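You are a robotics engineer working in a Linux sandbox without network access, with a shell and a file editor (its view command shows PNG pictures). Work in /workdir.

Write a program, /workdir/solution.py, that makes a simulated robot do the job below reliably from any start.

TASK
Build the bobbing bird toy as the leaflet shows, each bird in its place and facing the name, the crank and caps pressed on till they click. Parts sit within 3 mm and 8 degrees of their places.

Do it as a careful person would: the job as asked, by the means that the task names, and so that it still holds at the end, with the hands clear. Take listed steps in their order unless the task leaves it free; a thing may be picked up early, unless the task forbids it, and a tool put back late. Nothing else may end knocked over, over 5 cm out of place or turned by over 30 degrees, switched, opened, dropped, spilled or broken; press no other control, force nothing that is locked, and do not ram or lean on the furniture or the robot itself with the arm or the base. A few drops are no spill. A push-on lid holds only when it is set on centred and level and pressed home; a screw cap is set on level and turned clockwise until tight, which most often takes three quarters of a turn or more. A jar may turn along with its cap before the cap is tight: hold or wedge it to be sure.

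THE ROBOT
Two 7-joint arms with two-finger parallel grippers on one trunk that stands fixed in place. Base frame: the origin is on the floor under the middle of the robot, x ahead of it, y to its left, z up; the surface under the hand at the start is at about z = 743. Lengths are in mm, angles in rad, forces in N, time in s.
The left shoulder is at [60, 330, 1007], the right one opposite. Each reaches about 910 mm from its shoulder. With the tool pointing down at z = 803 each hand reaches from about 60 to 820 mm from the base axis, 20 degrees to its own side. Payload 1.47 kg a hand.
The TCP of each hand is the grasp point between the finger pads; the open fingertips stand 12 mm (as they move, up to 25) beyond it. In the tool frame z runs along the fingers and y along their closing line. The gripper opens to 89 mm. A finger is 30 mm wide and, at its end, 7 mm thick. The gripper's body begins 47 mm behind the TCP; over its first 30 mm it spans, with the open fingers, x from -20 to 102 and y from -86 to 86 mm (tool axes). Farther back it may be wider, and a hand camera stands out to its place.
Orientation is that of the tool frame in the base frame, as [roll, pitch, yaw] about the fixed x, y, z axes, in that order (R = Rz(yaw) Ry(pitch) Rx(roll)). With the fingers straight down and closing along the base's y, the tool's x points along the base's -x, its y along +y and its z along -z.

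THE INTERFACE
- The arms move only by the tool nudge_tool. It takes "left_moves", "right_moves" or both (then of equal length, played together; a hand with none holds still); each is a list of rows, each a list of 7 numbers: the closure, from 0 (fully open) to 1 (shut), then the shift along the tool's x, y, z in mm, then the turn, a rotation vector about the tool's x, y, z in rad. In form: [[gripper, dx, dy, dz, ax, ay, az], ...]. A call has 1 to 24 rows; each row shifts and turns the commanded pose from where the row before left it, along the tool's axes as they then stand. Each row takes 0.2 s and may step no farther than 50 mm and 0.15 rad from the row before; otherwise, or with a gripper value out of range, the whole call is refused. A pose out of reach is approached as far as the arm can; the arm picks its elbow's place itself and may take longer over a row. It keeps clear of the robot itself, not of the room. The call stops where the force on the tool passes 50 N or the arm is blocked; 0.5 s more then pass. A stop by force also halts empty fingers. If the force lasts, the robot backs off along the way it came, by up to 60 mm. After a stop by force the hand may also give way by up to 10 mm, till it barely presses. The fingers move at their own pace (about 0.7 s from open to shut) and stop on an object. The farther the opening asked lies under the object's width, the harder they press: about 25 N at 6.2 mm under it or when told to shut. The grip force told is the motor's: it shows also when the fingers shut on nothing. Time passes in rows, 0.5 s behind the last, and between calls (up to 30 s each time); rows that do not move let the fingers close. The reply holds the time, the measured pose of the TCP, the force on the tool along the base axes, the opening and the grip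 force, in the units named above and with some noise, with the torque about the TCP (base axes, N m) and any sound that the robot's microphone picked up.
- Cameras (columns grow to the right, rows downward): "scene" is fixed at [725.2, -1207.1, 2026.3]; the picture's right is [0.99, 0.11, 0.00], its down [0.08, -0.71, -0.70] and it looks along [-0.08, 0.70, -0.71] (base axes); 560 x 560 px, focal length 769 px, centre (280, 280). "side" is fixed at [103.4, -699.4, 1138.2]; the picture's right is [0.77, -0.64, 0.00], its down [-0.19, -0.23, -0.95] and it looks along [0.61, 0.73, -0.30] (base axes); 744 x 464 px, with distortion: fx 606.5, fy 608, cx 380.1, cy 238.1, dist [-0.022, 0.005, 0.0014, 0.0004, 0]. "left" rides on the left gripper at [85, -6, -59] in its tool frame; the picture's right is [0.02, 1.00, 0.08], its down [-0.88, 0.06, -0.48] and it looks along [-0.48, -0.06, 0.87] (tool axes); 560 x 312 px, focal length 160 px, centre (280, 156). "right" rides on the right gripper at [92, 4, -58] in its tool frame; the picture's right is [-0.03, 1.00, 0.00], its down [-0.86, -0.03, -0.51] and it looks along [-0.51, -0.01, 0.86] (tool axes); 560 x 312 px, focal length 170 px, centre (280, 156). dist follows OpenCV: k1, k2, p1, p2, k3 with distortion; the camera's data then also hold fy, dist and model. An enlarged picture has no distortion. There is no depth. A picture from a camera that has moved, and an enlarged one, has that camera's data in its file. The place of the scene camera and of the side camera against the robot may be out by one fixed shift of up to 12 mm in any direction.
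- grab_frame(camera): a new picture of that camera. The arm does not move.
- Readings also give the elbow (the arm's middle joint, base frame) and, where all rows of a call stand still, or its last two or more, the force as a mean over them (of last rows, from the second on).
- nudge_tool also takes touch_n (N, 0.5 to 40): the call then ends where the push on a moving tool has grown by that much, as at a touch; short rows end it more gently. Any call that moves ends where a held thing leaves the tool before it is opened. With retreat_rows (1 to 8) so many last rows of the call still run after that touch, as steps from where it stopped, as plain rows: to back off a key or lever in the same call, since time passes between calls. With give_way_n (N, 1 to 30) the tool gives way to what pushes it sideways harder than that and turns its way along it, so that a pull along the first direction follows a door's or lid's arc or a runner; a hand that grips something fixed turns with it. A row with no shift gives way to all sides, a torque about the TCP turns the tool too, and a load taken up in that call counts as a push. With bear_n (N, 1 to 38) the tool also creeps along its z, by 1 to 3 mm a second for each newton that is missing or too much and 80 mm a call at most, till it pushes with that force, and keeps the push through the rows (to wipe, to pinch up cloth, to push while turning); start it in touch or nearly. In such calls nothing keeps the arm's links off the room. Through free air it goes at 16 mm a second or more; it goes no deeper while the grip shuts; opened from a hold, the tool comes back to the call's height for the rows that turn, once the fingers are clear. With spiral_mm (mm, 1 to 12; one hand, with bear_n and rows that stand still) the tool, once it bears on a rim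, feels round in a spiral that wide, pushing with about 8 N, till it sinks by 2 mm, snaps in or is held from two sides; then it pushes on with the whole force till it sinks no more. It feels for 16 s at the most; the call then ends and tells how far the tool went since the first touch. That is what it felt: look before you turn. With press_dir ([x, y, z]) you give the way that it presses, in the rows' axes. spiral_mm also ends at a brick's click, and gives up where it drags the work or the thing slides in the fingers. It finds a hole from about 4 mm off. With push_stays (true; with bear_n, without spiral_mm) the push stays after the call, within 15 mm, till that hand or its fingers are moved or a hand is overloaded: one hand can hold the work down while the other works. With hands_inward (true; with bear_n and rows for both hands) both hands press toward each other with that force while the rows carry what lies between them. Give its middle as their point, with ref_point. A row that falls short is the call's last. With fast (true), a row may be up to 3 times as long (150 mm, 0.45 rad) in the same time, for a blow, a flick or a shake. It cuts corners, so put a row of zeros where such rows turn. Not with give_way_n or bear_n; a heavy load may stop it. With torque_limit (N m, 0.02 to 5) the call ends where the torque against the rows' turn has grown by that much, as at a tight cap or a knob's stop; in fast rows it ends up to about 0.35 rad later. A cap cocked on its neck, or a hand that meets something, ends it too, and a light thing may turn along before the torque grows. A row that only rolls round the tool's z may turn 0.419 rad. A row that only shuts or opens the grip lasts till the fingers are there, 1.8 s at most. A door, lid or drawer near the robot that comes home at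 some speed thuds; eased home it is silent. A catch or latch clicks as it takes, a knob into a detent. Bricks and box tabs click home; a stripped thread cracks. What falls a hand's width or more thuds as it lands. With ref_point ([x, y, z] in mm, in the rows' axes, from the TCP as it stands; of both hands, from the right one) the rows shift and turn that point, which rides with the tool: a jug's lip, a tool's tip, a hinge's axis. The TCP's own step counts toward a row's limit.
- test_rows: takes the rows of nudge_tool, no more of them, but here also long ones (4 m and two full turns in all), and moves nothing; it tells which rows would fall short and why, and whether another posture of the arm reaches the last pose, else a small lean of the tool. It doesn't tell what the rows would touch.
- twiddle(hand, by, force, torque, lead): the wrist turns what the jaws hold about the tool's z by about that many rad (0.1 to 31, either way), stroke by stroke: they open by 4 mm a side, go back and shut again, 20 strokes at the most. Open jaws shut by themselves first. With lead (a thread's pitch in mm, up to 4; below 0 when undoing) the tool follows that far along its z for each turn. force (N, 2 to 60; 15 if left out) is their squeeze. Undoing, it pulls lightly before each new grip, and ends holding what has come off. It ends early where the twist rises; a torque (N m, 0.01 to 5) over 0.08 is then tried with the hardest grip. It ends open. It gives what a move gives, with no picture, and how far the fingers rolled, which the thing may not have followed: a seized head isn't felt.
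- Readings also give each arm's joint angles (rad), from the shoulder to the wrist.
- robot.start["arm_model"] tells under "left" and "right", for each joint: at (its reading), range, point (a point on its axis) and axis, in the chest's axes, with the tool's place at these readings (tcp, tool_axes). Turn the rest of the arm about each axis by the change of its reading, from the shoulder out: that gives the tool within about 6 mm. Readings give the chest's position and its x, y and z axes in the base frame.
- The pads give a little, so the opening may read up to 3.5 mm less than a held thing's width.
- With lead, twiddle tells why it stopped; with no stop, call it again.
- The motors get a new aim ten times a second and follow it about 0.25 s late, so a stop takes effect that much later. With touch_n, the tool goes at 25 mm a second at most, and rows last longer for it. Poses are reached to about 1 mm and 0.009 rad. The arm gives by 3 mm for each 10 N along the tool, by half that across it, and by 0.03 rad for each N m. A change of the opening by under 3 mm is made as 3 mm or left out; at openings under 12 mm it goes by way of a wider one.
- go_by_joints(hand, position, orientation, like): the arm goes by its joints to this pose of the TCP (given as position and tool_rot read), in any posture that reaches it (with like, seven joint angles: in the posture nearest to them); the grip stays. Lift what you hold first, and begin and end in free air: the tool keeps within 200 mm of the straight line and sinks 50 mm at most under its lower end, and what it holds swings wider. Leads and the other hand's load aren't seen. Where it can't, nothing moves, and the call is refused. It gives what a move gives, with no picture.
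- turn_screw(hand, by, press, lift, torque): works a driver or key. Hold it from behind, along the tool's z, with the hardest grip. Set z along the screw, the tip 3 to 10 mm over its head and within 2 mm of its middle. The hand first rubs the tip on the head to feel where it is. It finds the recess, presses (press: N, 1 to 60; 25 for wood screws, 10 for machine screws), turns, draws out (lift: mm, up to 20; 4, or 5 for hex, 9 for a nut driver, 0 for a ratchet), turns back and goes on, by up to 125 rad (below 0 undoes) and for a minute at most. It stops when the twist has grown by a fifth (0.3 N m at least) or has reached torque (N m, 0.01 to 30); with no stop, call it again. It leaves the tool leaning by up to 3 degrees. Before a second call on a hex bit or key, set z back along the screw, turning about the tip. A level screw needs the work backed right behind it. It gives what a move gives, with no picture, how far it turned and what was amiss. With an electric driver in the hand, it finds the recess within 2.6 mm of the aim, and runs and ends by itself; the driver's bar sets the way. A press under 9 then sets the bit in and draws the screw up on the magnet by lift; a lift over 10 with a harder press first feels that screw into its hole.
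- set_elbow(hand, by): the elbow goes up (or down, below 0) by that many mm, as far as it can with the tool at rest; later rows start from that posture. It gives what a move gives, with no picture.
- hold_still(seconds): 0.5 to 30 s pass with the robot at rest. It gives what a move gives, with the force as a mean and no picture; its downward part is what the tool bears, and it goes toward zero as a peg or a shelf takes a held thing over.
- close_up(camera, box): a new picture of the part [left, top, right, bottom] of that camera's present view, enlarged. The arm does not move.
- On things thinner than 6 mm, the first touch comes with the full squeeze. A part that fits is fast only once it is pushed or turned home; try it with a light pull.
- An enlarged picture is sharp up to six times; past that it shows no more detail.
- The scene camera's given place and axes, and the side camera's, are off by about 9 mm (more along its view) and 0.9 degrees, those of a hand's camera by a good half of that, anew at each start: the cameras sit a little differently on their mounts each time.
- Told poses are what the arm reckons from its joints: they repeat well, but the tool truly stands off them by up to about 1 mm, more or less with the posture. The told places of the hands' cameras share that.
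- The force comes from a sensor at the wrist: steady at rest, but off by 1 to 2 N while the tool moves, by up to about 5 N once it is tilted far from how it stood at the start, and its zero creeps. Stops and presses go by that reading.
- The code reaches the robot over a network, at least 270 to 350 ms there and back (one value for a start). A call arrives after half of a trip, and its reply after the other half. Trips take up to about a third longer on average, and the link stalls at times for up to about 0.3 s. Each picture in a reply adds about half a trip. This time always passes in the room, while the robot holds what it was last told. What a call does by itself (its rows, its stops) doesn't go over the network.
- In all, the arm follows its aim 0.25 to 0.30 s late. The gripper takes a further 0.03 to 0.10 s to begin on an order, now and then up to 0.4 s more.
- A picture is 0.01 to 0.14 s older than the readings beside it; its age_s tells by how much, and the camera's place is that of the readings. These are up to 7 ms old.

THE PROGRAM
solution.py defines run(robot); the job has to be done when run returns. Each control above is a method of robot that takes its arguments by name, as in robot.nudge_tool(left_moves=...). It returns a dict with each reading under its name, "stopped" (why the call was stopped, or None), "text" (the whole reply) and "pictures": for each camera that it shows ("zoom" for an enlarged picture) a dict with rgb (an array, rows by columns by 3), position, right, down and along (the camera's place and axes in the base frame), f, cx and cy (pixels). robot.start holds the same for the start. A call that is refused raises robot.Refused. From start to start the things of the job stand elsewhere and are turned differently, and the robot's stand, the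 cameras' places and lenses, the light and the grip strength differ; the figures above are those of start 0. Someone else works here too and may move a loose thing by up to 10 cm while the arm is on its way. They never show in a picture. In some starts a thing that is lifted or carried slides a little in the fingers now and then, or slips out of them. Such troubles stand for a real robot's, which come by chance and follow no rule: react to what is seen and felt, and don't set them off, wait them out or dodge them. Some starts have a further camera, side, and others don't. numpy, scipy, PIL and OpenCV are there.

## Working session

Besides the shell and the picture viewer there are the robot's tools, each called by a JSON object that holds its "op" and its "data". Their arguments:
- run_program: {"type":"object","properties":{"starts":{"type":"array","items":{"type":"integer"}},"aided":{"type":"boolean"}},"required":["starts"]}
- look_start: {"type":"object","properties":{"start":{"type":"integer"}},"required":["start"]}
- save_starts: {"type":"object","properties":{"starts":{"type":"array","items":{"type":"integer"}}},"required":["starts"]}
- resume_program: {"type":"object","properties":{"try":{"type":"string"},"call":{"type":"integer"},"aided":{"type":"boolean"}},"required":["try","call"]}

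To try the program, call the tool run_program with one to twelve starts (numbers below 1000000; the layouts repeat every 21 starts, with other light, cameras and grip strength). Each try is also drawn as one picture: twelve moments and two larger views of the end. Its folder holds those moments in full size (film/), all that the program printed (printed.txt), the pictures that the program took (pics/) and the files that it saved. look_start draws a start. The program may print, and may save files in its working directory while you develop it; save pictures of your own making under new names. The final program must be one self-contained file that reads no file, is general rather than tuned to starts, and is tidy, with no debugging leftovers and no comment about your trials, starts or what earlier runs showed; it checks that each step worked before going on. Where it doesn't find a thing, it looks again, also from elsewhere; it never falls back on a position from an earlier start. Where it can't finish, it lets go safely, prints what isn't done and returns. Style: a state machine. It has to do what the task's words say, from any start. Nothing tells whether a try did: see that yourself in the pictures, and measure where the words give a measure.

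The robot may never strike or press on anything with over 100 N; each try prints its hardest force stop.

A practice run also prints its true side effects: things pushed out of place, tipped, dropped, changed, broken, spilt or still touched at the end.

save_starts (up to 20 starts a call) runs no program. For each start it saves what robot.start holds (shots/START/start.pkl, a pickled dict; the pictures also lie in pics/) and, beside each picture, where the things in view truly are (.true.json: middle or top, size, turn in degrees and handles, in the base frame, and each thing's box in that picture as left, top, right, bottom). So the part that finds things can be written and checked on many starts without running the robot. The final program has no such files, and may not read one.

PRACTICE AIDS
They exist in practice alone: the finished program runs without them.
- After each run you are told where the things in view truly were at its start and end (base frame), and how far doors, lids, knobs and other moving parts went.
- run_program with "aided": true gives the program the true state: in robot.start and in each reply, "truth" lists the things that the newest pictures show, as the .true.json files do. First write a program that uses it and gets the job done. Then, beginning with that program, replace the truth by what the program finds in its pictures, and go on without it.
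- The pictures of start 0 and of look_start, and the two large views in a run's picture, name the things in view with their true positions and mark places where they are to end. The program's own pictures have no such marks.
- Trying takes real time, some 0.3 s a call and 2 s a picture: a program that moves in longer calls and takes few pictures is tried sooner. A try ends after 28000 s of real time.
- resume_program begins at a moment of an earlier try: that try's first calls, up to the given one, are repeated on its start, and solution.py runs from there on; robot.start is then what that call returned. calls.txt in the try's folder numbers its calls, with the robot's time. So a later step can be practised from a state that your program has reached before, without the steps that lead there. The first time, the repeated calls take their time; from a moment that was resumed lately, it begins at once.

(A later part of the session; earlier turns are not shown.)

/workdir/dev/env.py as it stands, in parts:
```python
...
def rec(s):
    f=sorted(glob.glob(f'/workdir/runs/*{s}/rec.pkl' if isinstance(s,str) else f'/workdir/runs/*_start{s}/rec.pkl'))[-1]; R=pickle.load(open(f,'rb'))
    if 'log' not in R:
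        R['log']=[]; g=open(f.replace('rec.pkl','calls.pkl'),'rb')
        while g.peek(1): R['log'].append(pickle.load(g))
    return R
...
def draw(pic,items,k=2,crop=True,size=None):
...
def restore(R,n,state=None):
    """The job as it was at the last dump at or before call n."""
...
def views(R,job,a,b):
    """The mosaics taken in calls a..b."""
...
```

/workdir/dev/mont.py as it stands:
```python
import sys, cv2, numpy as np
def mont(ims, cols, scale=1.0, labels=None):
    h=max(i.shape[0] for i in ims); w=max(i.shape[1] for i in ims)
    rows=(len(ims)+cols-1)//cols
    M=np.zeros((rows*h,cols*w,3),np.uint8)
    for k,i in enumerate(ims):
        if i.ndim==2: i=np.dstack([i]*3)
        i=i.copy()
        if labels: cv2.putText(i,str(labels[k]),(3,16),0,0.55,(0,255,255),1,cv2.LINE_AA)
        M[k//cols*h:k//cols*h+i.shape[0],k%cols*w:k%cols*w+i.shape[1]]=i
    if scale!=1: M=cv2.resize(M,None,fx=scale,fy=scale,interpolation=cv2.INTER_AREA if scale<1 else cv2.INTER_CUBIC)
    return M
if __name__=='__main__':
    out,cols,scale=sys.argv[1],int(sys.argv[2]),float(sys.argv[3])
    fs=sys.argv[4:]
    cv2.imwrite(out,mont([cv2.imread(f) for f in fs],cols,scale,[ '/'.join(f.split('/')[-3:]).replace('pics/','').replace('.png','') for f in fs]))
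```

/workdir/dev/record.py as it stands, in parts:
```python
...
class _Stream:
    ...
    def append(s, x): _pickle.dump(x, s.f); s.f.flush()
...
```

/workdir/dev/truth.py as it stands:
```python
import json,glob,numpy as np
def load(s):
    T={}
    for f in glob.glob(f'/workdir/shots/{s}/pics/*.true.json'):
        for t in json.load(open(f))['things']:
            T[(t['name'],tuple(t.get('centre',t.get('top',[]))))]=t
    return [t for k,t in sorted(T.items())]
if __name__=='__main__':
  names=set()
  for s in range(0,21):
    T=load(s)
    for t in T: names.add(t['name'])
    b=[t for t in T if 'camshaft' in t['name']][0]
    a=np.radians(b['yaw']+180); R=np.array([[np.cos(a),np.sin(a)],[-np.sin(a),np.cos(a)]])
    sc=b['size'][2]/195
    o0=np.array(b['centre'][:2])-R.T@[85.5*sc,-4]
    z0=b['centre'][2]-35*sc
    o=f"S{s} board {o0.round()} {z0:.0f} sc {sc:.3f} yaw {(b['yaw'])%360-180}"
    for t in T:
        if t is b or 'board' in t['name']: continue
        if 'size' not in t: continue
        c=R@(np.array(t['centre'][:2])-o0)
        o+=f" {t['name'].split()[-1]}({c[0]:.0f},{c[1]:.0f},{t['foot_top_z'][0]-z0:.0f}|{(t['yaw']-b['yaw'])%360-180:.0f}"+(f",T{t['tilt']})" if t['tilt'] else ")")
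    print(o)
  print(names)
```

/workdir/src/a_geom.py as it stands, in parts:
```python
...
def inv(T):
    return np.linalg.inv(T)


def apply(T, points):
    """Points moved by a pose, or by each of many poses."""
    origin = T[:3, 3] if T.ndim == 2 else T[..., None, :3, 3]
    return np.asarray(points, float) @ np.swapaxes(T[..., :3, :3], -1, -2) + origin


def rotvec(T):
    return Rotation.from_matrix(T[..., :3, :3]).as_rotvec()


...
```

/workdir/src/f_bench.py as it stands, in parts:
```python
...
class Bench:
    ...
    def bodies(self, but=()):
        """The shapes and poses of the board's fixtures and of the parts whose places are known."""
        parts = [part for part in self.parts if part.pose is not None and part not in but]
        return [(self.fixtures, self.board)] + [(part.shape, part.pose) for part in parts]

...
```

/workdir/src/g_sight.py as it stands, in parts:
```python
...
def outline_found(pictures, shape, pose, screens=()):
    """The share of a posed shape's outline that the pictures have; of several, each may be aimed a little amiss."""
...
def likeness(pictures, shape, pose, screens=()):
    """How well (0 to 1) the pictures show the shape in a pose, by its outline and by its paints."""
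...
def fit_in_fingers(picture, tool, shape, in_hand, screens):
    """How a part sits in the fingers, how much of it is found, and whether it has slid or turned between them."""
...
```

```bash
cd /workdir && sed -n 301,600p src/i_job.py; cat dev/record.py dev/gremlin.py dev/env.py
```

```text
                self.shift_part(frame, hold.set_down)
                helps = possible_without(others)
                self.shift_part(frame, start)
                if helps:
                    return hold
        return None

    def approach(self):
        bench, (_, part, arm, tool, width, _) = self.bench, self.hold
        grasp, doubts = inv(part.pose) @ tool, level_doubts(part.shape)
        if part.kind == "cap" and abs(part.pose[2, 2]) > 0.9:
            doubts[5] = 1e-5
        bench.rest(bench.other(arm))
        arm.set_gap(width + PLAY)
        bench.travel(arm, hovering(tool))
        self.follow(arm, part, doubts)
        self.hold = self.hold._replace(tool=part.pose @ grasp)
        return State.GRASP

    def grasp(self):
        _, part, arm, tool, width, set_down = self.hold
        arm.glide(backed_off(tool, 25), tool, pace=5, touch_n=5)
        astray = (inv(arm.pose) @ tool)[:3, 3]
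        LOG("grasp", astray)
        if norm(astray) > 2.5:
            raise Trouble("the fingers met something on their way down")
        arm.set_gap(0)
        self.counts[self.step, "insertions"] = 0
        if abs(arm.gap - width) > 6:
            arm.set_gap(width + PLAY)
            raise Trouble("the fingers didn't close on it as they should")
        if part is self.frame:
            return State.SLIDE_TOY
        arm.load = part
        part.in_hand = part.taken = shift(astray[0], 0, astray[2]) @ inv(tool) @ part.pose
        arm.move_to(shift(0, 0, HOVER) @ tool, pace=12)
        self.feel_in_hand()
        return State.CARRY if set_down is None else State.SET_DOWN

    def slide_toy(self):
        arm, frame = self.hold.arm, self.frame
        grasp = inv(frame.pose) @ self.hold.tool
        arm.glide(self.hold.set_down @ grasp, pace=5, touch_n=18)
        self.shift_part(frame, arm.pose @ inv(grasp))
        self.let_go()
        self.follow_frame(arm)
        return State.PLAN

    def tool_for(self, poses):
        """The best tool pose that brings the held part to a pose, or to one of several."""
        arm, part, terrain = self.hold.arm, self.hold.part, self.bench.terrain()
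        tools = (poses.reshape(-1, 1, 4, 4) @ part.twins @ inv(part.in_hand)).reshape(-1, 4, 4)
        for lift in (0, 3, 8):
            costs = awkwardness(arm, shift(0, 0, lift) @ tools, arm.gap, terrain, lenient=lift > 0)
            if np.isfinite(costs.min()):
                return tools[np.argmin(costs + 0.03 * abs(solve_joints(arm.shoulder, tools)[0][:, 6] - arm.joints[6]))]
        raise Trouble("it can't be put there as it now sits in the fingers")

    def set_down(self):
        arm, part = self.hold.arm, self.hold.part
        self.bench.travel(arm, shift(0, 0, HOVER) @ self.tool_for(self.hold.set_down))
        self.feel_in_hand()
        self.put_down(self.tool_for(self.hold.set_down))
        part.pose = nearest_twin(part, self.hold.set_down, part.pose)
        self.follow(arm, part, level_doubts(part.shape))
        return State.PLAN

    def put_down(self, tool):
        self.hold.arm.glide(shift(0, 0, -3) @ tool, pace=4, touch_n=4)
        self.let_go()

    def put_aside(self):
        """Frees the hand: the part is laid on a bare spot, on a steady side if that can be done."""
        bench, arm, part = self.bench, self.hold.arm, self.hold.part
        try:
            tool = self.tool_for(np.array([pose for _, pose in resting_poses(bench, part, 2)]))
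        except Trouble:
            corners = apply(part.pose, part.shape.corners)
            spot = min(free_spots(bench, part), key=lambda spot: norm(spot - arm.shoulder))
            tool = shift(*spot - [*corners.mean(0)[:2], corners[:, 2].min()]) @ arm.pose
        bench.travel(arm, shift(0, 0, HOVER) @ tool)
        self.put_down(tool)

    def let_go(self):
        arm = self.hold.arm
        arm.glide(arm.pose)
        arm.load = None
        arm.set_gap(max(arm.gap, self.hold.width) + PLAY)
        arm.move_to(backed_off(arm.pose, 25), hovering(arm.pose), pace=12)

    def carry(self):
        """Brings the part to a place over its seat from which the camera sees that seat."""
        bench, arm, step = self.bench, self.hold.arm, self.step
        self.lookout = step.before(self.tool_for(step.seat), 20)
        if step.name == "crank":
            self.lookout = shift(0, 0, 50) @ self.lookout
        else:
            hosts = [step.host.part] if step.host else []
            mouths = [cap.mouth for cap in self.steps if cap.name == "cap"] if step.name == "deck" else [step.mouth]
            points = np.vstack([ball_points(mouth, 7) for mouth in mouths])
            self.lookout = bench.vantage(arm, self.lookout, [self.frame, *hosts], points)
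        LOG("vantage", (self.lookout - step.before(self.tool_for(step.seat), 20))[:3, 3])
        bench.travel(arm, self.lookout)
        if step.name == "crank":
            self.follow_frame(arm)
            self.set_brace()
        self.counts[step, "misses"] = 0
        return State.LINE_UP

    def line_up(self):
        """Measures the seat and the held part with the same camera, from the same place."""
        bench, arm, part, step, frame = self.bench, self.hold.arm, self.hold.part, self.step, self.frame
        self.feel_in_hand()
        self.follow_frame(arm)
        astray = np.zeros(3)
        if step.host:
            host = step.host.part
            seat = nearest_twin(host, step.host.seat, host.pose)
            self.follow(arm, host, step.host.slack, seat)
            astray = apply(host.pose @ inv(seat), step.mouth) - step.mouth
        elif step.name == "cap":
            pin = bench.look(arm, ball_points(step.mouth, 15))
            pose = fit_pose([pin], frame.shape, frame.pose, [1, 1] + [1e-5] * 4, (1.5, 1, 0.5), bench.bodies([frame]))
            SHOW([pin], frame.shape, pose, bench.bodies([frame]))
            astray = (pose - frame.pose)[:3, 3]
        LOG("host", astray)
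        self.goal = shift(*astray) @ nearest_twin(part, step.seat, part.pose) @ inv(part.in_hand)
        return State.INSERT

    def set_brace(self):
        """Sets the free hand's fingers behind the far post, so that the frame bears the push on the crank."""
        arm, point, way, pose = plan_brace(self.bench, self.bench.terrain())
        if pose is None:
            raise Trouble("there is no room to hold the frame")
        arm.set_gap(BRACE_GAP)
        self.bench.travel(arm, shift(*50 * Z - 12 * way) @ pose, make_room=False)
        self.brace = [(arm, point, way)]
        arm.move_to(shift(*-12 * way) @ pose, pace=5, touch_n=6)
        arm.glide(pose, pace=3, touch_n=4)

    def lift_brace(self):
        while self.brace:
            arm, _, way = self.brace.pop()
            arm.move_to(shift(*-8 * way) @ arm.pose, shift(*60 * Z - 8 * way) @ arm.pose, pace=8)
            self.bench.rest(arm)

    def insert(self):
        """Slides the part in; where it won't go, it is drawn back to be measured anew and tried a little aside."""
        arm, part, step, inward = self.hold.arm, self.hold.part, self.step, self.step.inward
        clicks, misses = arm.clicks, self.counts[step, "misses"]
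        aside = apply(turn(inward * 2.4 * misses), 1.2 * misses ** 0.5 * self.frame.pose[:3, 1])
        goal = shift(*aside) @ self.goal
        outside = step.before(goal, step.standoff)
        above = arm.raised(outside, self.lookout[2, 3])
        if norm((outside - arm.pose)[:3, 3]) > 5:
            arm.move_to(above, outside, pace=10, touch_n=8)
        arm.settle_at(step.before(goal, 3), step.mouth - 3 * inward, inward)
        self.count("insertions")
        short = self.work_in(goal)
        if short > step.play and arm.clicks == clicks:
            arm.move_to(outside, above, self.lookout, pace=8)
            if self.count("misses") > 3:
                raise Trouble("it doesn't go in")
            return State.LINE_UP
        if step.name == "rod" and abs(short) > 2:
            for borne in (other for other in self.steps if step in (other, other.host)):
                borne.place = shift(0, 0, short) @ borne.place
        if step.loose and arm.clicks == clicks:
            press_home([(arm, apply(part.pose, (0, 0, 7)), inward), *self.brace], short + (3 if self.brace else 2))
        step.loose &= arm.clicks == clicks
        LOG("seated", step.name, arm.clicks - clicks, (arm.pose - goal)[:3, 3])
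        return State.RELEASE

    def work_in(self, goal):
        """Pushes the part gently on, and rocks it ever wider where it catches. Tells how far short it stays."""
        arm, step, inward = self.hold.arm, self.step, self.step.inward
        clicks, home = arm.clicks, shift(*inward * ((goal - arm.aim)[:3, 3] @ inward)) @ arm.aim
        for radius in (1.5, 2.5, 3.5, 4.5, 0):
            arm.glide(shift(*3 * inward) @ home, pace=2.5, touch_n=5)
            short = (goal - arm.pose)[:3, 3] @ inward
            LOG("short", step.name, short, (arm.pose - goal)[:3, 3], "MISS", self.counts[step, "misses"], radius, arm.side, "F", arm.force)
            if arm.gap < 4:
                raise Trouble("the fingers are empty")
            if short < step.play or arm.clicks > clicks or not radius:
                return short
            point, twist = step.seat[:3, 3] - short * inward, radius / max(self.hold.part.shape.radius, 35)
            arm.rock(shift(*-short * inward) @ home, point, inward, radius, twist)

    def release(self):
        arm, part, step = self.hold.arm, self.hold.part, self.step
        self.let_go()
        self.lift_brace()
        self.follow_frame(arm)
        self.follow(arm, part, step.slack, nearest_twin(part, step.seat, part.pose))
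        LOG("check", part.name, apply(inv(self.frame.pose) @ part.pose, part.shape.centre) - apply(step.place, part.shape.centre))
        if not step.holds(part):
            raise Trouble("it doesn't seem to sit right")
        return State.PLAN

    def press(self):
        """A part that sits in place but hasn't clicked is pushed home with shut fingers."""
        bench, step = self.bench, self.step
        point = apply(step.seat, Z * bench.scale * (CAP_HEIGHT if step.name == "cap" else CRANK_THICKNESS))
        arm = min(bench.arms, key=lambda arm: norm(point - 300 * step.inward - arm.shoulder))
        pose = poking_pose(arm, point, step.inward, 0, bench.terrain())
        if pose is None:
            raise Trouble("there is no room to press it")
        on_frame, clicks = inv(self.frame.pose) @ pose, arm.clicks
        bench.rest(bench.other(arm))
        arm.set_gap(0)
        bench.travel(arm, shift(*50 * Z - 10 * step.inward) @ pose)
        self.follow_frame(arm)
        if step.name == "crank":
            self.set_brace()
        pose = self.frame.pose @ on_frame
        arm.move_to(shift(*-10 * step.inward) @ pose, pace=5, touch_n=6)
        arm.glide(shift(*3 * step.inward) @ pose, pace=2.5, touch_n=5)
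        press_home([(arm, point, step.inward), *self.brace], 8)
        step.loose &= arm.clicks == clicks
        arm.move_to(shift(*-8 * step.inward) @ pose, shift(*60 * Z - 8 * step.inward) @ pose, pace=8)
        self.lift_brace()
        return State.PLAN

    def free_hands(self):
        """Draws the hands back from whatever they touch, and notes whether a part is still held."""
        for arm in self.bench.arms:
            if arm.pose[2, 3] < self.bench.board[2, 3] + 220:
                arm.glide(arm.pose, arm.raised(arm.pose, arm.pose[2, 3] + 50), pace=8)
            else:
                arm.glide(arm.pose)
            if arm.gap < 4:
                arm.load = None
        self.brace = []

    def recover(self):
        self.free_hands()
        part = self.hold.part if self.hold else self.frame
        if self.hold and self.hold.arm.load:
            before = self.frame.pose
            self.take_stock(before[:3, 3])
            if norm((self.frame.pose - before)[:3, 3]) > 4 and self.hold.set_down is None:
                return State.CARRY
            self.put_aside()
        self.take_stock((self.frame if part.pose is None else part).pose[:3, 3])
        return State.PLAN

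    # ---- the end

    def inspect(self):
        """Looks the finished toy over; a bird that has left its place is put on again."""
        pictures = self.bench.look_round(apply(self.frame.pose, (0, 0, 90)), 115, 3, 2.2)
        if not self.refit(pictures, self.frame, level_doubts(self.frame.shape)):
            raise Trouble("the toy isn't where it was")
        for step in self.steps[-3:]:
            if not (self.refit(pictures, step.part, free_doubts(step.part.shape)) and step.holds(step.part)):
                step.part = None
            else: LOG("final", step.name, (inv(step.seat) @ step.part.pose)[:3, 3], 57.3 * rotvec(inv(step.seat) @ step.part.pose))
        if len(self.built()) < len(self.steps):
            raise Trouble("a bird doesn't sit right")
        return State.FINISH

    def finish(self):
        """Leaves the hands empty and clear, and tells how far the job got."""
        for _ in range(3):
            try:
                self.free_hands()
                if self.hold and self.hold.arm.load:
                    self.put_aside()
                for arm in self.bench.arms:
                    self.bench.rest(arm)
                break
            except (Trouble, self.robot.Refused) as trouble:
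                print("clearing the hands: %s" % trouble)
        undone = [step.name + (" (no click)" if step.part else "") for step in self.steps if step.loose or not step.part]
        print("Not done: " + (", ".join(undone) or "the whole toy") if undone or not self.steps else "The toy is built.")
        return State.DONE


def run(robot):
    Job(robot).run()


import pickle as _pickle, time as _time, traceback as _tb
import resource as _res
class _Stream:
    def __init__(s): s.f = open('calls.pkl', 'wb')
    def append(s, x): _pickle.dump(x, s.f); s.f.flush()
class _Rec:
    def __init__(s, robot):
        s._r = robot; s.start = robot.start; s.Refused = robot.Refused; s.log = _Stream(); s.f = open('log.txt', 'w'); s.t = 0; s.n = 0
    def __getattr__(s, name):
        def call(**kw):
            s.n += 1
            try: r = getattr(s._r, name)(**kw)
            except s._r.Refused as e:
                s.log.append((name, kw, str(e))); s.f.write(f'{s.n} {name} REFUSED {e}\n'); raise
            c = dict(r); c['pictures'] = {k: {**v, 'rgb': cv2.imencode('.png', np.asarray(v['rgb'], np.uint8), [cv2.IMWRITE_PNG_COMPRESSION, 1])[1]} for k, v in r.get('pictures', {}).items()}
            s.log.append((name, kw, c))
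            if 'left_position' in r:
                s.t = r['time_s']; h = kw.get('hand') or ('left' if 'left_moves' in kw else 'right')
                o = {k: v for k, v in kw.items() if k not in ('hand', 'position', 'orientation', 'like', 'left_moves', 'right_moves', 'press_dir')}
                extra = {k: str(v)[:90] for k, v in r.items() if not k.startswith(('left', 'right', 'chest', 'time_s', 'text', 'pictures', 'truth')) and v}
                s.f.write(f"  [{s.n}] {s.t:.0f}s {name[:5]} {h[0]} {np.round(r[h+'_position'],1).tolist()} F{np.round(r[h+'_ft_force'],1).tolist()} gap {r[h+'_finger_gap']} {o or ''} {extra or ''}\n"); s.f.flush()
            return r
        return call
_run = run
_REC = None
def LOG(*a):
    if _REC: _REC.f.write(f'[{_REC.n}] ' + ' '.join(str(np.round(x, 2)) if isinstance(x, (np.ndarray, float)) else str(x) for x in a) + '\n'); _REC.f.flush()
KEEP = {}
def run(robot):
    global _REC
    np.set_printoptions(suppress=True, linewidth=200)
    _REC = _Rec(robot); t0 = _time.time()
    try: _run(_REC)
    except Exception: LOG(_tb.format_exc()); print(_tb.format_exc()[-900:])
    finally:
        print('sim %.0f s, real %.0f s, cpu %.0f s, calls %d, peak %d MB' % (_REC.t, _time.time() - t0, _time.process_time(), _REC.n, _res.getrusage(_res.RUSAGE_SELF).ru_maxrss // 1024))
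        _pickle.dump(dict(start=_REC.start, keep=KEEP), open('rec.pkl', 'wb'))
def SHOW(pictures, shape, pose, screens=()):
    for j, pic in enumerate(pictures):
        k = 2 if pic.size[0] < 600 else 1
        im = cv2.resize((np.clip((pic.rgb[:, :, ::-1] / np.float32(255)) ** 0.8, 0, 1) * 255).astype(np.uint8), None, fx=k, fy=k, interpolation=cv2.INTER_CUBIC)
        P = (Outline(pic, shape, pose, screens).pixels + .5) * k - .5
        for p in P: cv2.circle(im, (int(p[0] * 16), int(p[1] * 16)), 20, (255, 255, 0), -1, cv2.LINE_AA, 4)
        if len(P):
            a = np.maximum(P.min(0) - 90, 0).astype(int); b = (P.max(0) + 90).astype(int); im = im[a[1]:b[1], a[0]:b[0]]
        _REC.shown = getattr(_REC, '__dict__').get('shown', 0) + 1; cv2.imwrite(f's{_REC.n:03d}_{_REC.shown:03d}.jpg', im)
def DUMP(job, state):
    if state.name not in ('PLAN', 'GRASP', 'CARRY', 'LINE_UP', 'INSERT', 'RECOVER', 'CHECK', 'INSPECT', 'PRESS', 'FIND_PARTS', 'SET_DOWN'): return
    b = job.bench; idx = lambda p: None if p is None else b.parts.index(p)
    KEEP[_REC.n, state.name] = _pickle.loads(_pickle.dumps(dict(board=b.board, scale=b.scale, parts=[(p.kind, p.paint if p.kind == 'bird' else None, p.pose, p.in_hand) for p in b.parts],
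        arms=[(a.mount, a.told_mount, a.mat_tint, a.closure, idx(a.load), a.shoulder, a.lens.f) for a in b.arms], goal=job.goal,
        steps=job.steps and [(s.name, idx(s.part), s.loose) for s in job.steps], step=job.step and job.steps.index(job.step),
        hold=job.hold and (job.hold.cost, idx(job.hold.part), b.arms.index(job.hold.arm), *job.hold[3:]))))
def TEST(step): return step.name == 'red bird' and _REC.start['left_position'][0] % 1 < 0.35
_swing = Arm.swing_to
_G = {}
def _swing_drop(self, goal, joints=None, splits=2):
    if not _G:
        g = np.random.default_rng(int(abs(_REC.start['left_position'][0] * 1000 + _REC.start['right_position'][1] * 10)))
        _G.update(g=g, todo=['cap', 'rod', *g.permutation(list(BIRD_NAMES.values()))[:2], g.choice(['crank', 'crank', 'deck', 'camshaft'])])
    if self.load and splits == 2 and self.load.name in _G['todo']:
        _G['todo'].remove(self.load.name); share = _G['g'].uniform(0.05, 0.8)
        joints = solve_joints(self.shoulder, goal)[0]
        _swing(self, arm_places(self.shoulder, self.joints + share * (joints - self.joints))[0], None, 1)
        LOG('GREMLIN', self.load.name, self.load.pose[:3, 3])
        self.set_gap(self.gap + 8); self.set_gap(0)
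        raise Trouble('gremlin drop')
    _swing(self, goal, joints, splits)
Arm.swing_to = _swing_drop
import sys,pickle,time,glob,json,os
sys.path.insert(0,'/workdir/dev')
from mont import mont
import truth
for f in sorted(glob.glob('/workdir/src/*.py')): exec(compile(open(f).read(),f,'exec'))
np.set_printoptions(suppress=True,precision=2,linewidth=200)
def LOG(*a): print(*[np.round(x,2) if isinstance(x,(np.ndarray,float)) else x for x in a])
KEEP={}
def dec(d): return dict(d,rgb=cv2.imdecode(d['rgb'],1))
def rec(s):
    f=sorted(glob.glob(f'/workdir/runs/*{s}/rec.pkl' if isinstance(s,str) else f'/workdir/runs/*_start{s}/rec.pkl'))[-1]; R=pickle.load(open(f,'rb'))
    if 'log' not in R:
        R['log']=[]; g=open(f.replace('rec.pkl','calls.pkl'),'rb')
        while g.peek(1): R['log'].append(pickle.load(g))
    return R
def bgr(p): return (np.clip((p.rgb[:,:,::-1]/255)**0.8,0,1)*255).astype(np.uint8)
def draw(pic,items,k=2,crop=True,size=None):
    im=cv2.resize(bgr(pic),None,fx=k,fy=k,interpolation=cv2.INTER_CUBIC); allp=[]
    for shape,pose in items:
        o=Outline(pic,shape,pose,[i for i in items if i[1] is not pose]); P=(o.pixels+.5)*k-.5; allp.append(P)
        for p in P: cv2.circle(im,(int(p[0]*16),int(p[1]*16)),12,(255,255,0),-1,cv2.LINE_AA,4)
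    P=np.vstack(allp if crop is True or not crop else allp[:crop])
    if crop and len(P):
        a=np.maximum(P.min(0)-25*k,0).astype(int); b=(P.max(0)+25*k).astype(int); im=im[a[1]:b[1],a[0]:b[0]]
    if size:
        f=min(size[0]/im.shape[1],size[1]/im.shape[0]); im=cv2.resize(im,None,fx=f,fy=f,interpolation=cv2.INTER_AREA)
    return im
def euler(T): return np.degrees(Rotation.from_matrix(T[:3,:3]).as_euler('xyz'))
def true_board(s):
    T=truth.load(s%21 if s>39 else s); sh=[t for t in T if 'camshaft' in t['name']][0]; cr=[t for t in T if 'crank' in t['name']][0]; f=[t for t in T if 'frame' in t['name']][0]
    sc=sh['size'][2]/200; b=[t for t in T if 'project board' in t['name']]
    yaw=(b[0]['yaw']+45)%90-45 if b else cr['yaw'] if s%21!=18 else 4
    B=turn(Z*np.radians(yaw)); B[:3,3]=np.array(sh['centre'])-B[:3,:3]@[88*sc,-4,0]
    if b: B[:2,3]=b[0]['centre'][:2]
    B[2,3]=f['foot_top_z'][0]
    return B,sc,T
def load_views(s,fixes=None):
    R=rec(s); K=R['keep']
    class Rb: start=R['start']
    bench=Bench(Rb); out=[]
    if fixes is not None:
        for a,f in zip(bench.arms,fixes): a.set_mount(a.mount@f)
    for tag,side,d in K['pics']:
        a=bench.arms[side=='right']; p=Picture(dec(d),d['tool']@a.mount,[(a.hand(88)[0],d['tool'])]); p.tag=tag; p.side=side; out.append(p)
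    return bench,K,out
def SHOW(*a): pass
def DUMP(*a): pass
def TEST(*a): return False
class Replay:
    """Plays a recorded run back to the program, call by call."""
    class Refused(Exception): pass
    def __init__(s,R,n=0): s.R=R; s.start=R['start']; s.n=n
    def __getattr__(s,name):
        def call(**kw):
            nm,k,r=s.R['log'][s.n]; s.n+=1
            assert nm==name,(s.n,nm,name)
            if isinstance(r,str): raise s.Refused(r)
            return dict(r,pictures={c:dec(v) for c,v in r['pictures'].items()})
        return call
def restore(R,n,state=None):
    """The job as it was at the last dump at or before call n."""
    key=[k for k in R['keep'] if k[0]<=n and state in(None,k[1])][-1]; K=R['keep'][key]
    job=Job(Replay(R,key[0])); b=job.bench; b.set_board(K['board'],K['scale']); b.parts=[]
    for kind,paint,pose,ih in K['parts']:
        p=Part(kind,b.scale,paint); p.pose,p.in_hand,p.taken=pose,ih,ih; b.parts.append(p)
    job.frame=b.parts[0]; P=lambda i:None if i is None else b.parts[i]
    last=[r for _,_,r in R['log'][:key[0]] if not isinstance(r,str) and 'left_position' in r][-1]
    for a,(m,tm,tint,cl,load,*_) in zip(b.arms,K['arms']): a.set_mount(m); a.mat_tint=tint; a.closure=cl; a.load=P(load); a.note(last); a.aim=a.pose
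    if K['steps']:
        inv_names={v:k for k,v in BIRD_NAMES.items()}
        job.steps=building_steps(job.frame,[inv_names[s[0]] for s in K['steps'][-3:]],b.scale)
        for s,(_,i,l) in zip(job.steps,K['steps']): s.part=P(i); s.loose=l
        job.step=None if K['step'] is None else job.steps[K['step']]
    if K['hold']: h=K['hold']; job.hold=Hold(h[0],P(h[1]),b.arms[h[2]],*h[3:])
    job.goal=K['goal']; return job
def views(R,job,a,b):
    """The mosaics taken in calls a..b."""
    out=[]; n=a-1; log=R['log']
    while n<min(b,len(log)):
        if log[n][0]!='close_up': n+=1; continue
        last=[r for _,_,r in log[:n] if not isinstance(r,str) and 'left_position' in r][-1]
        side=log[n][1]['camera']; arm=job.bench.arms[side=='right']; m=n+1; B=lambda i:np.array(log[i][1]['box'])
        while m<len(log) and log[m][0]=='close_up' and log[m][1]['camera']==side and abs((B(m)[2]-B(m)[0])-(B(n)[2]-B(n)[0]))<1e-6 and (abs(B(m)[0]-B(m-1)[2])<1e-6 or abs(B(m)[1]-B(m-1)[3])<1e-6): m+=1
        shots=[dec(log[i][2]['pictures']['zoom']) for i in range(n,m)]; w=sum(abs(B(i)[1]-B(n)[1])<1e-6 for i in range(n,m))
        tool=camera_pose(shots[0])@inv(arm.told_mount)
        p=Picture({**shots[0],'rgb':np.vstack([np.hstack([s['rgb'] for s in shots[k:k+w]]) for k in range(0,len(shots),w)])},tool@arm.mount,[(arm.hand(last[side+'_finger_gap'])[0],tool)],arm.mat_tint)
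        p.n=m; p.tiles=m-n; p.side=side; p.tool=tool; out.append(p); n=m
    return out
```

```bash
cd /workdir && df -h . | tail -1; ls runs | tail -40; grep -H "SLID" runs/01[3456]_*/log.txt | grep "in hand" | cut -c1-170
```

```text
/dev/vda        252G  5.0G   77G   7% /
005_start21
006_start4
010_start4
011_start28
011_start31
012_start0
012_start1
012_start12
012_start14
012_start23
012_start26
014_start22
014_start24
014_start27
014_start29
014_start30
014_start33
014_start35
014_start44
015_start32
015_start33
015_start34
015_start36
015_start37
015_start38
015_start39
015_start40
016_start32
016_start33
016_start37
016_start39
016_start40
016_start41
016_start47
016_start70
runs/014_start22/log.txt:[101] in hand camshaft 0.82 -0.02 [0.21 0.06 9.54] [2.23 0.26 0.01] SLID
runs/014_start22/log.txt:[313] in hand red bird 0.9 1.36 [-1.47  0.51  0.57] [ 3.31 -0.4  -2.14] SLID
runs/014_start22/log.txt:[334] in hand white bird 0.9 -0.34 [-0.56 -0.69  0.62] [-7.31  0.22 -2.74] SLID
runs/014_start22/log.txt:[353] in hand green bird 0.88 -0.41 [-1.22  0.28  1.  ] [-0.05 -0.13  0.33] SLID
runs/014_start24/log.txt:[297] in hand rod 0.95 0.04 [ 1.04 -0.04  0.85] [-0.18 -0.28  0.2 ] SLID
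runs/014_start29/log.txt:[139] in hand cap 0.99 0.15 [-0.3  -0.31  1.36] [-0.08 -1.43  0.19] SLID
runs/014_start29/log.txt:[273] in hand white bird 0.84 1.37 [-1.07  0.08  1.51] [ 0.44  0.   -0.15] SLID
runs/014_start29/log.txt:[294] in hand green bird 0.91 0.02 [-0.77  0.28  1.25] [-0.13 -0.    0.17] SLID
runs/014_start30/log.txt:[94] in hand crank 0.9 -0.31 [-1.09 -0.11  0.97] [ 3.03 -1.2   2.03] SLID
runs/014_start30/log.txt:[169] in hand cap 0.98 0.16 [-0.28 -0.2   1.98] [ 0.19  1.67 -0.08] SLID
runs/014_start35/log.txt:[247] in hand red bird 0.91 0.09 [1.26 0.11 0.54] [-0.31  2.45  0.31] SLID
runs/014_start35/log.txt:[284] in hand green bird 0.91 0.09 [-3.43 -0.12 -0.13] [ 0.87 -4.16  0.56] SLID
runs/015_start32/log.txt:[166] in hand crank 0.94 -0.16 [ 0.22 -0.46  1.08] [6.96 0.24 5.25] SLID
runs/015_start32/log.txt:[180] in hand crank 0.98 -0.16 [0.33 1.44 1.02] [7.13 0.02 5.1 ] SLID
runs/015_start32/log.txt:[194] in hand crank 0.95 0.24 [-0.32 -0.33  1.47] [-7.48 -0.17 -4.58] SLID
runs/015_start32/log.txt:[208] in hand crank 0.93 0.24 [ 0.02 -0.34  1.49] [6.97 0.34 4.25] SLID
runs/015_start32/log.txt:[222] in hand crank 0.92 0.24 [-0.36 -0.33  1.49] [6.87 0.07 4.5 ] SLID
runs/015_start32/log.txt:[236] in hand crank 0.97 0.24 [-0.65  1.27  1.56] [ 7.56 -0.11  4.85] SLID
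runs/015_start32/log.txt:[250] in hand crank 0.94 0.24 [-0.24  1.14  1.37] [-7.21  0.3  -4.22] SLID
runs/015_start32/log.txt:[264] in hand crank 0.97 0.24 [ 0.11 -0.52  1.31] [7.35 0.19 4.77] SLID
runs/015_start32/log.txt:[278] in hand crank 0.97 -0.16 [0.39 1.59 0.88] [ 6.87 -0.02  5.19] SLID
runs/015_start32/log.txt:[292] in hand crank 0.97 -0.16 [-0.86  1.29  1.59] [7.09 0.15 4.94] SLID
runs/015_start32/log.txt:[306] in hand crank 0.96 0.24 [-0.68 -0.19  2.18] [-7.54 -0.32 -4.53] SLID
runs/015_start32/log.txt:[320] in hand crank 0.98 -0.16 [0.16 1.42 1.57] [ 6.78 -0.18  5.21] SLID
runs/015_start32/log.txt:[334] in hand crank 0.97 -0.16 [-0.78 -0.38  1.5 ] [-6.85  0.02 -5.1 ] SLID
runs/015_start32/log.txt:[348] in hand crank 0.9 -0.16 [-0.41 -0.42  1.71] [6.76 0.14 4.82] SLID
runs/015_start32/log.txt:[362] in hand crank 0.97 0.24 [-1.03  1.31  1.71] [ 7.27 -0.32  5.03] SLID
runs/015_start33/log.txt:[102] in hand camshaft 0.82 0.04 [ 0.11  0.23 -1.34] [3.72 0.44 0.01] SLID
runs/015_start33/log.txt:[170] in hand camshaft 0.84 0.04 [ 0.41  0.28 -3.58] [ 4.09  0.03 -0.05] SLID
runs/015_start33/log.txt:[226] in hand camshaft 0.84 0.04 [ 0.63  0.08 -1.1 ] [ 1.46 -0.04  0.13] SLID
runs/015_start33/log.txt:[230] in hand camshaft 0.88 0.04 [-0.11  0.14  2.37] [ 0.4   0.17 -0.07] SLID
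runs/015_start34/log.txt:[96] in hand green bird 0.88 -0.03 [-0.99 -0.21  1.29] [ 0.62 -0.07  0.82] SLID
runs/015_start34/log.txt:[118] in hand crank 0.97 0.2 [ 0.91 -0.18 -1.53] [ 0.22  0.37 -0.52] SLID
runs/015_start34/log.txt:[373] in hand red bird 0.9 -0.03 [ 3.14 -0.12 -3.06] [-0.8   3.13  0.29] SLID
runs/015_start36/log.txt:[407] in hand red bird 0.71 -0.22 [-17.54  -0.92  14.49] [  1.85 -28.72   2.09] SLID
runs/015_start36/log.txt:[443] in hand red bird 0.98 0.18 [-1.46 -0.18  1.22] [1.6  0.62 0.71] SLID
runs/015_start36/log.txt:[549] in hand green bird 0.85 0.01 [-1.32  0.19  0.72] [ 0.43 -0.15 -0.07] SLID
runs/015_start37/log.txt:[106] in hand crank 0.95 0.08 [0.24 0.48 0.57] [-7.09 -0.36 -4.91] SLID
runs/015_start37/log.txt:[120] in hand crank 0.98 -0.22 [-0.1   0.12  1.43] [-0.05 -2.45 -0.3 ] SLID
runs/015_start37/log.txt:[122] in hand crank 0.96 -0.22 [-0.2  -0.05 -1.12] [-0.08  4.2  -0.09] SLID
runs/015_start37/log.txt:[134] in hand crank 0.98 0.08 [-0.18  0.89  0.5 ] [ 6.97 -0.34  4.22] SLID
runs/015_start37/log.txt:[148] in hand crank 0.98 0.08 [-0.13 -0.48  1.26] [-7.23 -0.12 -4.29] SLID
runs/015_start37/log.txt:[162] in hand crank 0.98 0.08 [-0.22  0.86  1.05] [ 7.39 -0.48  5.24] SLID
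runs/015_start37/log.txt:[164] in hand crank 0.98 -0.22 [-0.14  0.15 -2.2 ] [-2.17  0.27  0.43] SLID
runs/015_start37/log.txt:[177] in hand crank 0.99 -0.22 [-0.31 -0.27  0.96] [ 0.26 -2.19  0.09] SLID
runs/015_start37/log.txt:[205] in hand crank 0.94 0.08 [0.01 0.59 1.05] [-7.57  0.   -4.57] SLID
runs/015_start37/log.txt:[221] in hand crank 0.98 0.08 [-0.2   0.8   0.82] [ 7.61 -0.17  5.75] SLID
runs/015_start37/log.txt:[237] in hand crank 0.98 0.08 [-0.25 -1.1   1.42] [-7.43 -0.03 -5.57] SLID
runs/015_start37/log.txt:[251] in hand crank 0.97 0.08 [-0.22  0.52  0.76] [ 7.35 -0.31  4.9 ] SLID
runs/015_start37/log.txt:[266] in hand crank 0.97 0.08 [-0.   -0.66  0.92] [-7.58 -0.01 -5.41] SLID
runs/015_start37/log.txt:[280] in hand crank 0.98 0.08 [0.07 0.83 0.96] [ 8.3  -0.33  4.91] SLID
runs/015_start37/log.txt:[294] in hand crank 0.98 0.08 [-0.03 -0.51  1.42] [-7.1  -0.05 -4.39] SLID
runs/015_start37/log.txt:[308] in hand crank 1.0 0.08 [-0.37  1.1   0.51] [ 7.46 -0.38  5.79] SLID
runs/015_start38/log.txt:[122] in hand crank 0.98 -0.27 [-1.61 -0.16  1.64] [-0.55  0.86  0.42] SLID
runs/015_start38/log.txt:[548] in hand green bird 0.97 0.08 [-0.34  0.65  1.28] [ 1.1  -1.97  2.57] SLID
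runs/015_start39/log.txt:[84] in hand crank 0.94 -0.17 [0.18 0.09 0.58] [ 4.8  -0.08  2.35] SLID
runs/015_start40/log.txt:[69] in hand camshaft 0.87 0.12 [-0.47 -0.16  3.3 ] [ 0.5  2.5 -0. ] SLID
runs/015_start40/log.txt:[114] in hand crank 0.96 -0.5 [-0.09  0.7  -0.19] [-1.03 -0.26 -4.88] SLID
runs/016_start32/log.txt:[89] in hand crank 0.91 -0.13 [-0.33  0.01  1.07] [ 3.03 -0.41  1.86] SLID
runs/016_start32/log.txt:[113] in hand crank 0.96 -0.13 [-0.71  0.48  2.48] [-0.07  0.02  0.04] SLID
runs/016_start32/log.txt:[127] in hand crank 0.93 0.57 [0.14 0.84 1.89] [8.38 0.46 2.88] SLID
runs/016_start32/log.txt:[162] in hand deck 0.94 0.53 [-0.09 -0.16  6.44] [ 0.35  0.34 -0.12] SLID
runs/016_start32/log.txt:[227] in hand cap 0.95 -0.0 [-0.58  0.45  2.63] [-0.69  1.98 -0.26] SLID
runs/016_start32/log.txt:[244] in hand cap 0.97 -0.0 [-1.82 -0.05  1.05] [ 0.52  0.48 -0.41] SLID
runs/016_start32/log.txt:[327] in hand rod 0.95 -0.29 [2.27 0.13 0.86] [-0.63 -0.44 -0.43] SLID
runs/016_start32/log.txt:[478] in hand white bird 0.93 -0.23 [ 2.22 -0.   -0.53] [-0.51  3.32  0.62] SLID
runs/016_start32/log.txt:[521] in hand green bird 0.85 -0.23 [-6.26 -0.3  -1.67] [ 0.59 -8.15  0.27] SLID
runs/016_start33/log.txt:[106] in hand camshaft 0.86 0.04 [ 0.9   0.04 -0.99] [0.81 0.03 0.16] SLID
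runs/016_start33/log.txt:[118] in hand camshaft 0.86 0.04 [ 1.06  0.01 -1.37] [-2.99  0.23  0.1 ] SLID
runs/016_start33/log.txt:[301] in hand cap 1.0 -0.5 [-0.68  0.18 -0.29] [0.18 4.53 0.04] SLID
runs/016_start33/log.txt:[401] in hand rod 0.99 0.03 [ 0.31  0.   -0.05] [-0.4  -9.07 -0.41] SLID
runs/016_start33/log.txt:[403] in hand rod 0.98 0.03 [-0.46  0.06  1.47] [0.22 0.07 0.27] SLID
runs/016_start33/log.txt:[479] in hand red bird 0.98 0.11 [-0.2   0.56  0.77] [ 3.38 -1.12  2.62] SLID
runs/016_start33/log.txt:[511] in hand white bird 0.86 -0.13 [-1.05  0.05  0.99] [ 0.33 -0.37  0.98] SLID
runs/016_start37/log.txt:[108] in hand crank 0.96 0.08 [-1.28 -0.59  1.54] [-7.65 -0.23 -3.37] SLID
runs/016_start37/log.txt:[125] in hand crank 0.8 -0.52 [-1.82 -0.31  3.54] [-0.04  7.59 -2.54] SLID
runs/016_start37/log.txt:[419] in hand white bird 0.93 -0.15 [ 1.99  0.25 -0.28] [-0.39  2.    0.51] SLID
runs/016_start37/log.txt:[435] in hand white bird 0.96 -0.15 [ 2.89  0.01 -1.43] [-0.32  3.36  0.08] SLID
runs/016_start39/log.txt:[160] in hand cap 0.99 -0.2 [-0.   -0.29  1.63] [ 0.14 -0.25  0.  ] SLID
runs/016_start39/log.txt:[182] in hand cap 0.99 -0.2 [-0.95 -0.26  1.89] [ 0.21  0.09 -0.1 ] SLID
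runs/016_start39/log.txt:[271] in hand rod 0.94 0.19 [-0.67 -0.6   2.19] [-0.71  0.61  0.58] SLID
runs/016_start39/log.txt:[352] in hand white bird 0.7 0.19 [-11.68   0.82  17.95] [ -0.41 -33.65  -1.73] SLID
runs/016_start39/log.txt:[395] in hand white bird 0.95 0.11 [-0.69  0.18  1.65] [-4.1   3.38  0.63] SLID
runs/016_start40/log.txt:[67] in hand camshaft 0.86 0.12 [-1.49 -0.24  5.97] [ 0.98  5.13 -0.02] SLID
runs/016_start40/log.txt:[122] in hand crank 0.99 -0.1 [ 0.1  -0.23  1.34] [-0.36  0.07 -0.24] SLID
runs/016_start40/log.txt:[424] in hand red bird 0.98 0.37 [-0.29 -0.63  0.89] [ 1.39 -2.86  1.44] SLID
runs/016_start41/log.txt:[197] in hand crank 0.98 0.11 [ 0.14 -0.74  0.43] [-6.71  1.08 -4.01] SLID
runs/016_start41/log.txt:[218] in hand crank 0.99 -0.06 [-1.77  0.36  2.77] [ 0.57 -2.96 -0.62] SLID
runs/016_start41/log.txt:[543] in hand white bird 0.91 0.05 [-0.03  0.44  1.34] [-0.03 -1.14 -0.9 ] SLID
runs/016_start47/log.txt:[349] in hand red bird 0.79 -0.24 [-3.8   0.35  0.05] [ 6.85 -2.19 -0.33] SLID
runs/016_start47/log.txt:[351] in hand red bird 0.91 -0.74 [-0.25 -0.38 -3.67] [ 4.43 -1.66  0.74] SLID
runs/016_start47/log.txt:[414] in hand white bird 0.96 0.06 [ 0.75 -0.16  0.48] [ 2.47  0.83 -0.77] SLID
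runs/016_start47/log.txt:[446] in hand white bird 0.85 0.26 [ 0.48 -0.6   1.75] [-5.41  0.02  0.11] SLID
runs/016_start47/log.txt:[498] in hand green bird 0.99 0.22 [-0.21 -0.13  0.33] [-0.37 -4.04 -1.09] SLID
```

```bash
cd /workdir && cat > /tmp/s1.py <<'E'
exec(open('/workdir/dev/env.py').read())
cases=[('016_start39',352),('015_start36',407),('016_start32',521),('014_start35',284),('016_start37',435),('015_start34',373),('016_start47',349),('016_start32',478)]
ims=[]; keep=[]
for run,n in cases:
    R=rec(run); job=restore(R,n); h=job.hold; arm,part=h.arm,h.part
    key=[k for k in R['keep'] if k[0]<=n][-1]
    # state before
    keys=[k for k in R['keep'] if k[0]<n]; k0=keys[-1]
    job=restore(R,k0[0],k0[1]); h=job.hold; arm,part=h.arm,h.part
    pic=views(R,job,n-1,n)[-1]
    taken=inv(h.tool)@part.pose if k0[1]=='GRASP' else part.in_hand
    screens=job.bench.bodies([part])
    ih,found,slid=fit_in_fingers(pic,pic.tool,part.shape,taken,screens)
    print(run,n,k0,found,slid,apply(ih@inv(taken),(0,0,15))-(0,0,15),57.3*rotvec(ih@inv(taken)),'like',likeness([pic],part.shape,pic.tool@ih,screens),likeness([pic],part.shape,pic.tool@taken,screens),outline_found([pic],part.shape,pic.tool@taken,screens))
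    ims+=[draw(pic,[(part.shape,pic.tool@taken)],crop=False,size=(560,312)),draw(pic,[(part.shape,pic.tool@ih)],crop=False,size=(560,312))]
    keep.append((run,n,pic,part.kind,part.paint,job.bench.scale,taken,screens))
    del R
pickle.dump(keep,open('/tmp/slid.pkl','wb'))
for k,im in enumerate(ims): cv2.imwrite(f'/tmp/m{k:02d}.png',im)
E
python /tmp/s1.py && python dev/mont.py v/slid.png 4 0.85 /tmp/m0*.png /tmp/m1[0-5].png
```

```text
016_start39 352 (348, 'GRASP') 0.6588269819900855 True [-0.96  0.59 -0.33] [ 3.07 -2.06 -0.96] like 0.6588269819900803 0.4942489141725277 0.4942489141725277
015_start36 407 (403, 'GRASP') 0.7122322425143032 True [-17.46  -0.9   13.75] [  1.87 -28.6    2.12] like 0.6463491519971967 0.3044279880708818 0.351291465058156
016_start32 521 (520, 'LINE_UP') 0.8511670262486732 True [-6.21 -0.03 -2.22] [ 0.82 -8.03 -0.32] like 0.7466760818308706 0.25406544815398296 0.3296530258651024
014_start35 284 (280, 'GRASP') 0.8768304798625577 True [-2.32 -0.17 -0.58] [ 0.5  -2.95  0.71] like 0.6698970368917224 0.48823281277585584 0.670672039080279
016_start37 435 (434, 'LINE_UP') 0.9604421763927025 True [ 2.89  0.01 -1.43] [-0.32  3.36  0.08] like 0.9604421763927026 0.6281728080270851 0.6281728080270851
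015_start34 373 (369, 'GRASP') 0.9027165002650044 True [ 2.84 -0.11 -2.44] [-0.8   3.13  0.29] like 0.8566308283958628 0.6080211560695837 0.6625604074019649
016_start47 349 (345, 'GRASP') 0.7820115649260019 True [-3.52  0.36 -0.08] [ 6.82 -2.17 -0.32] like 0.6475391262532099 0.3644210100786992 0.4615860701326569
016_start32 478 (477, 'LINE_UP') 0.926615558471952 True [ 2.5   0.06 -1.08] [-0.7   3.57  0.  ] like 0.9266155584719526 0.658322366359273 0.658322366359273
```

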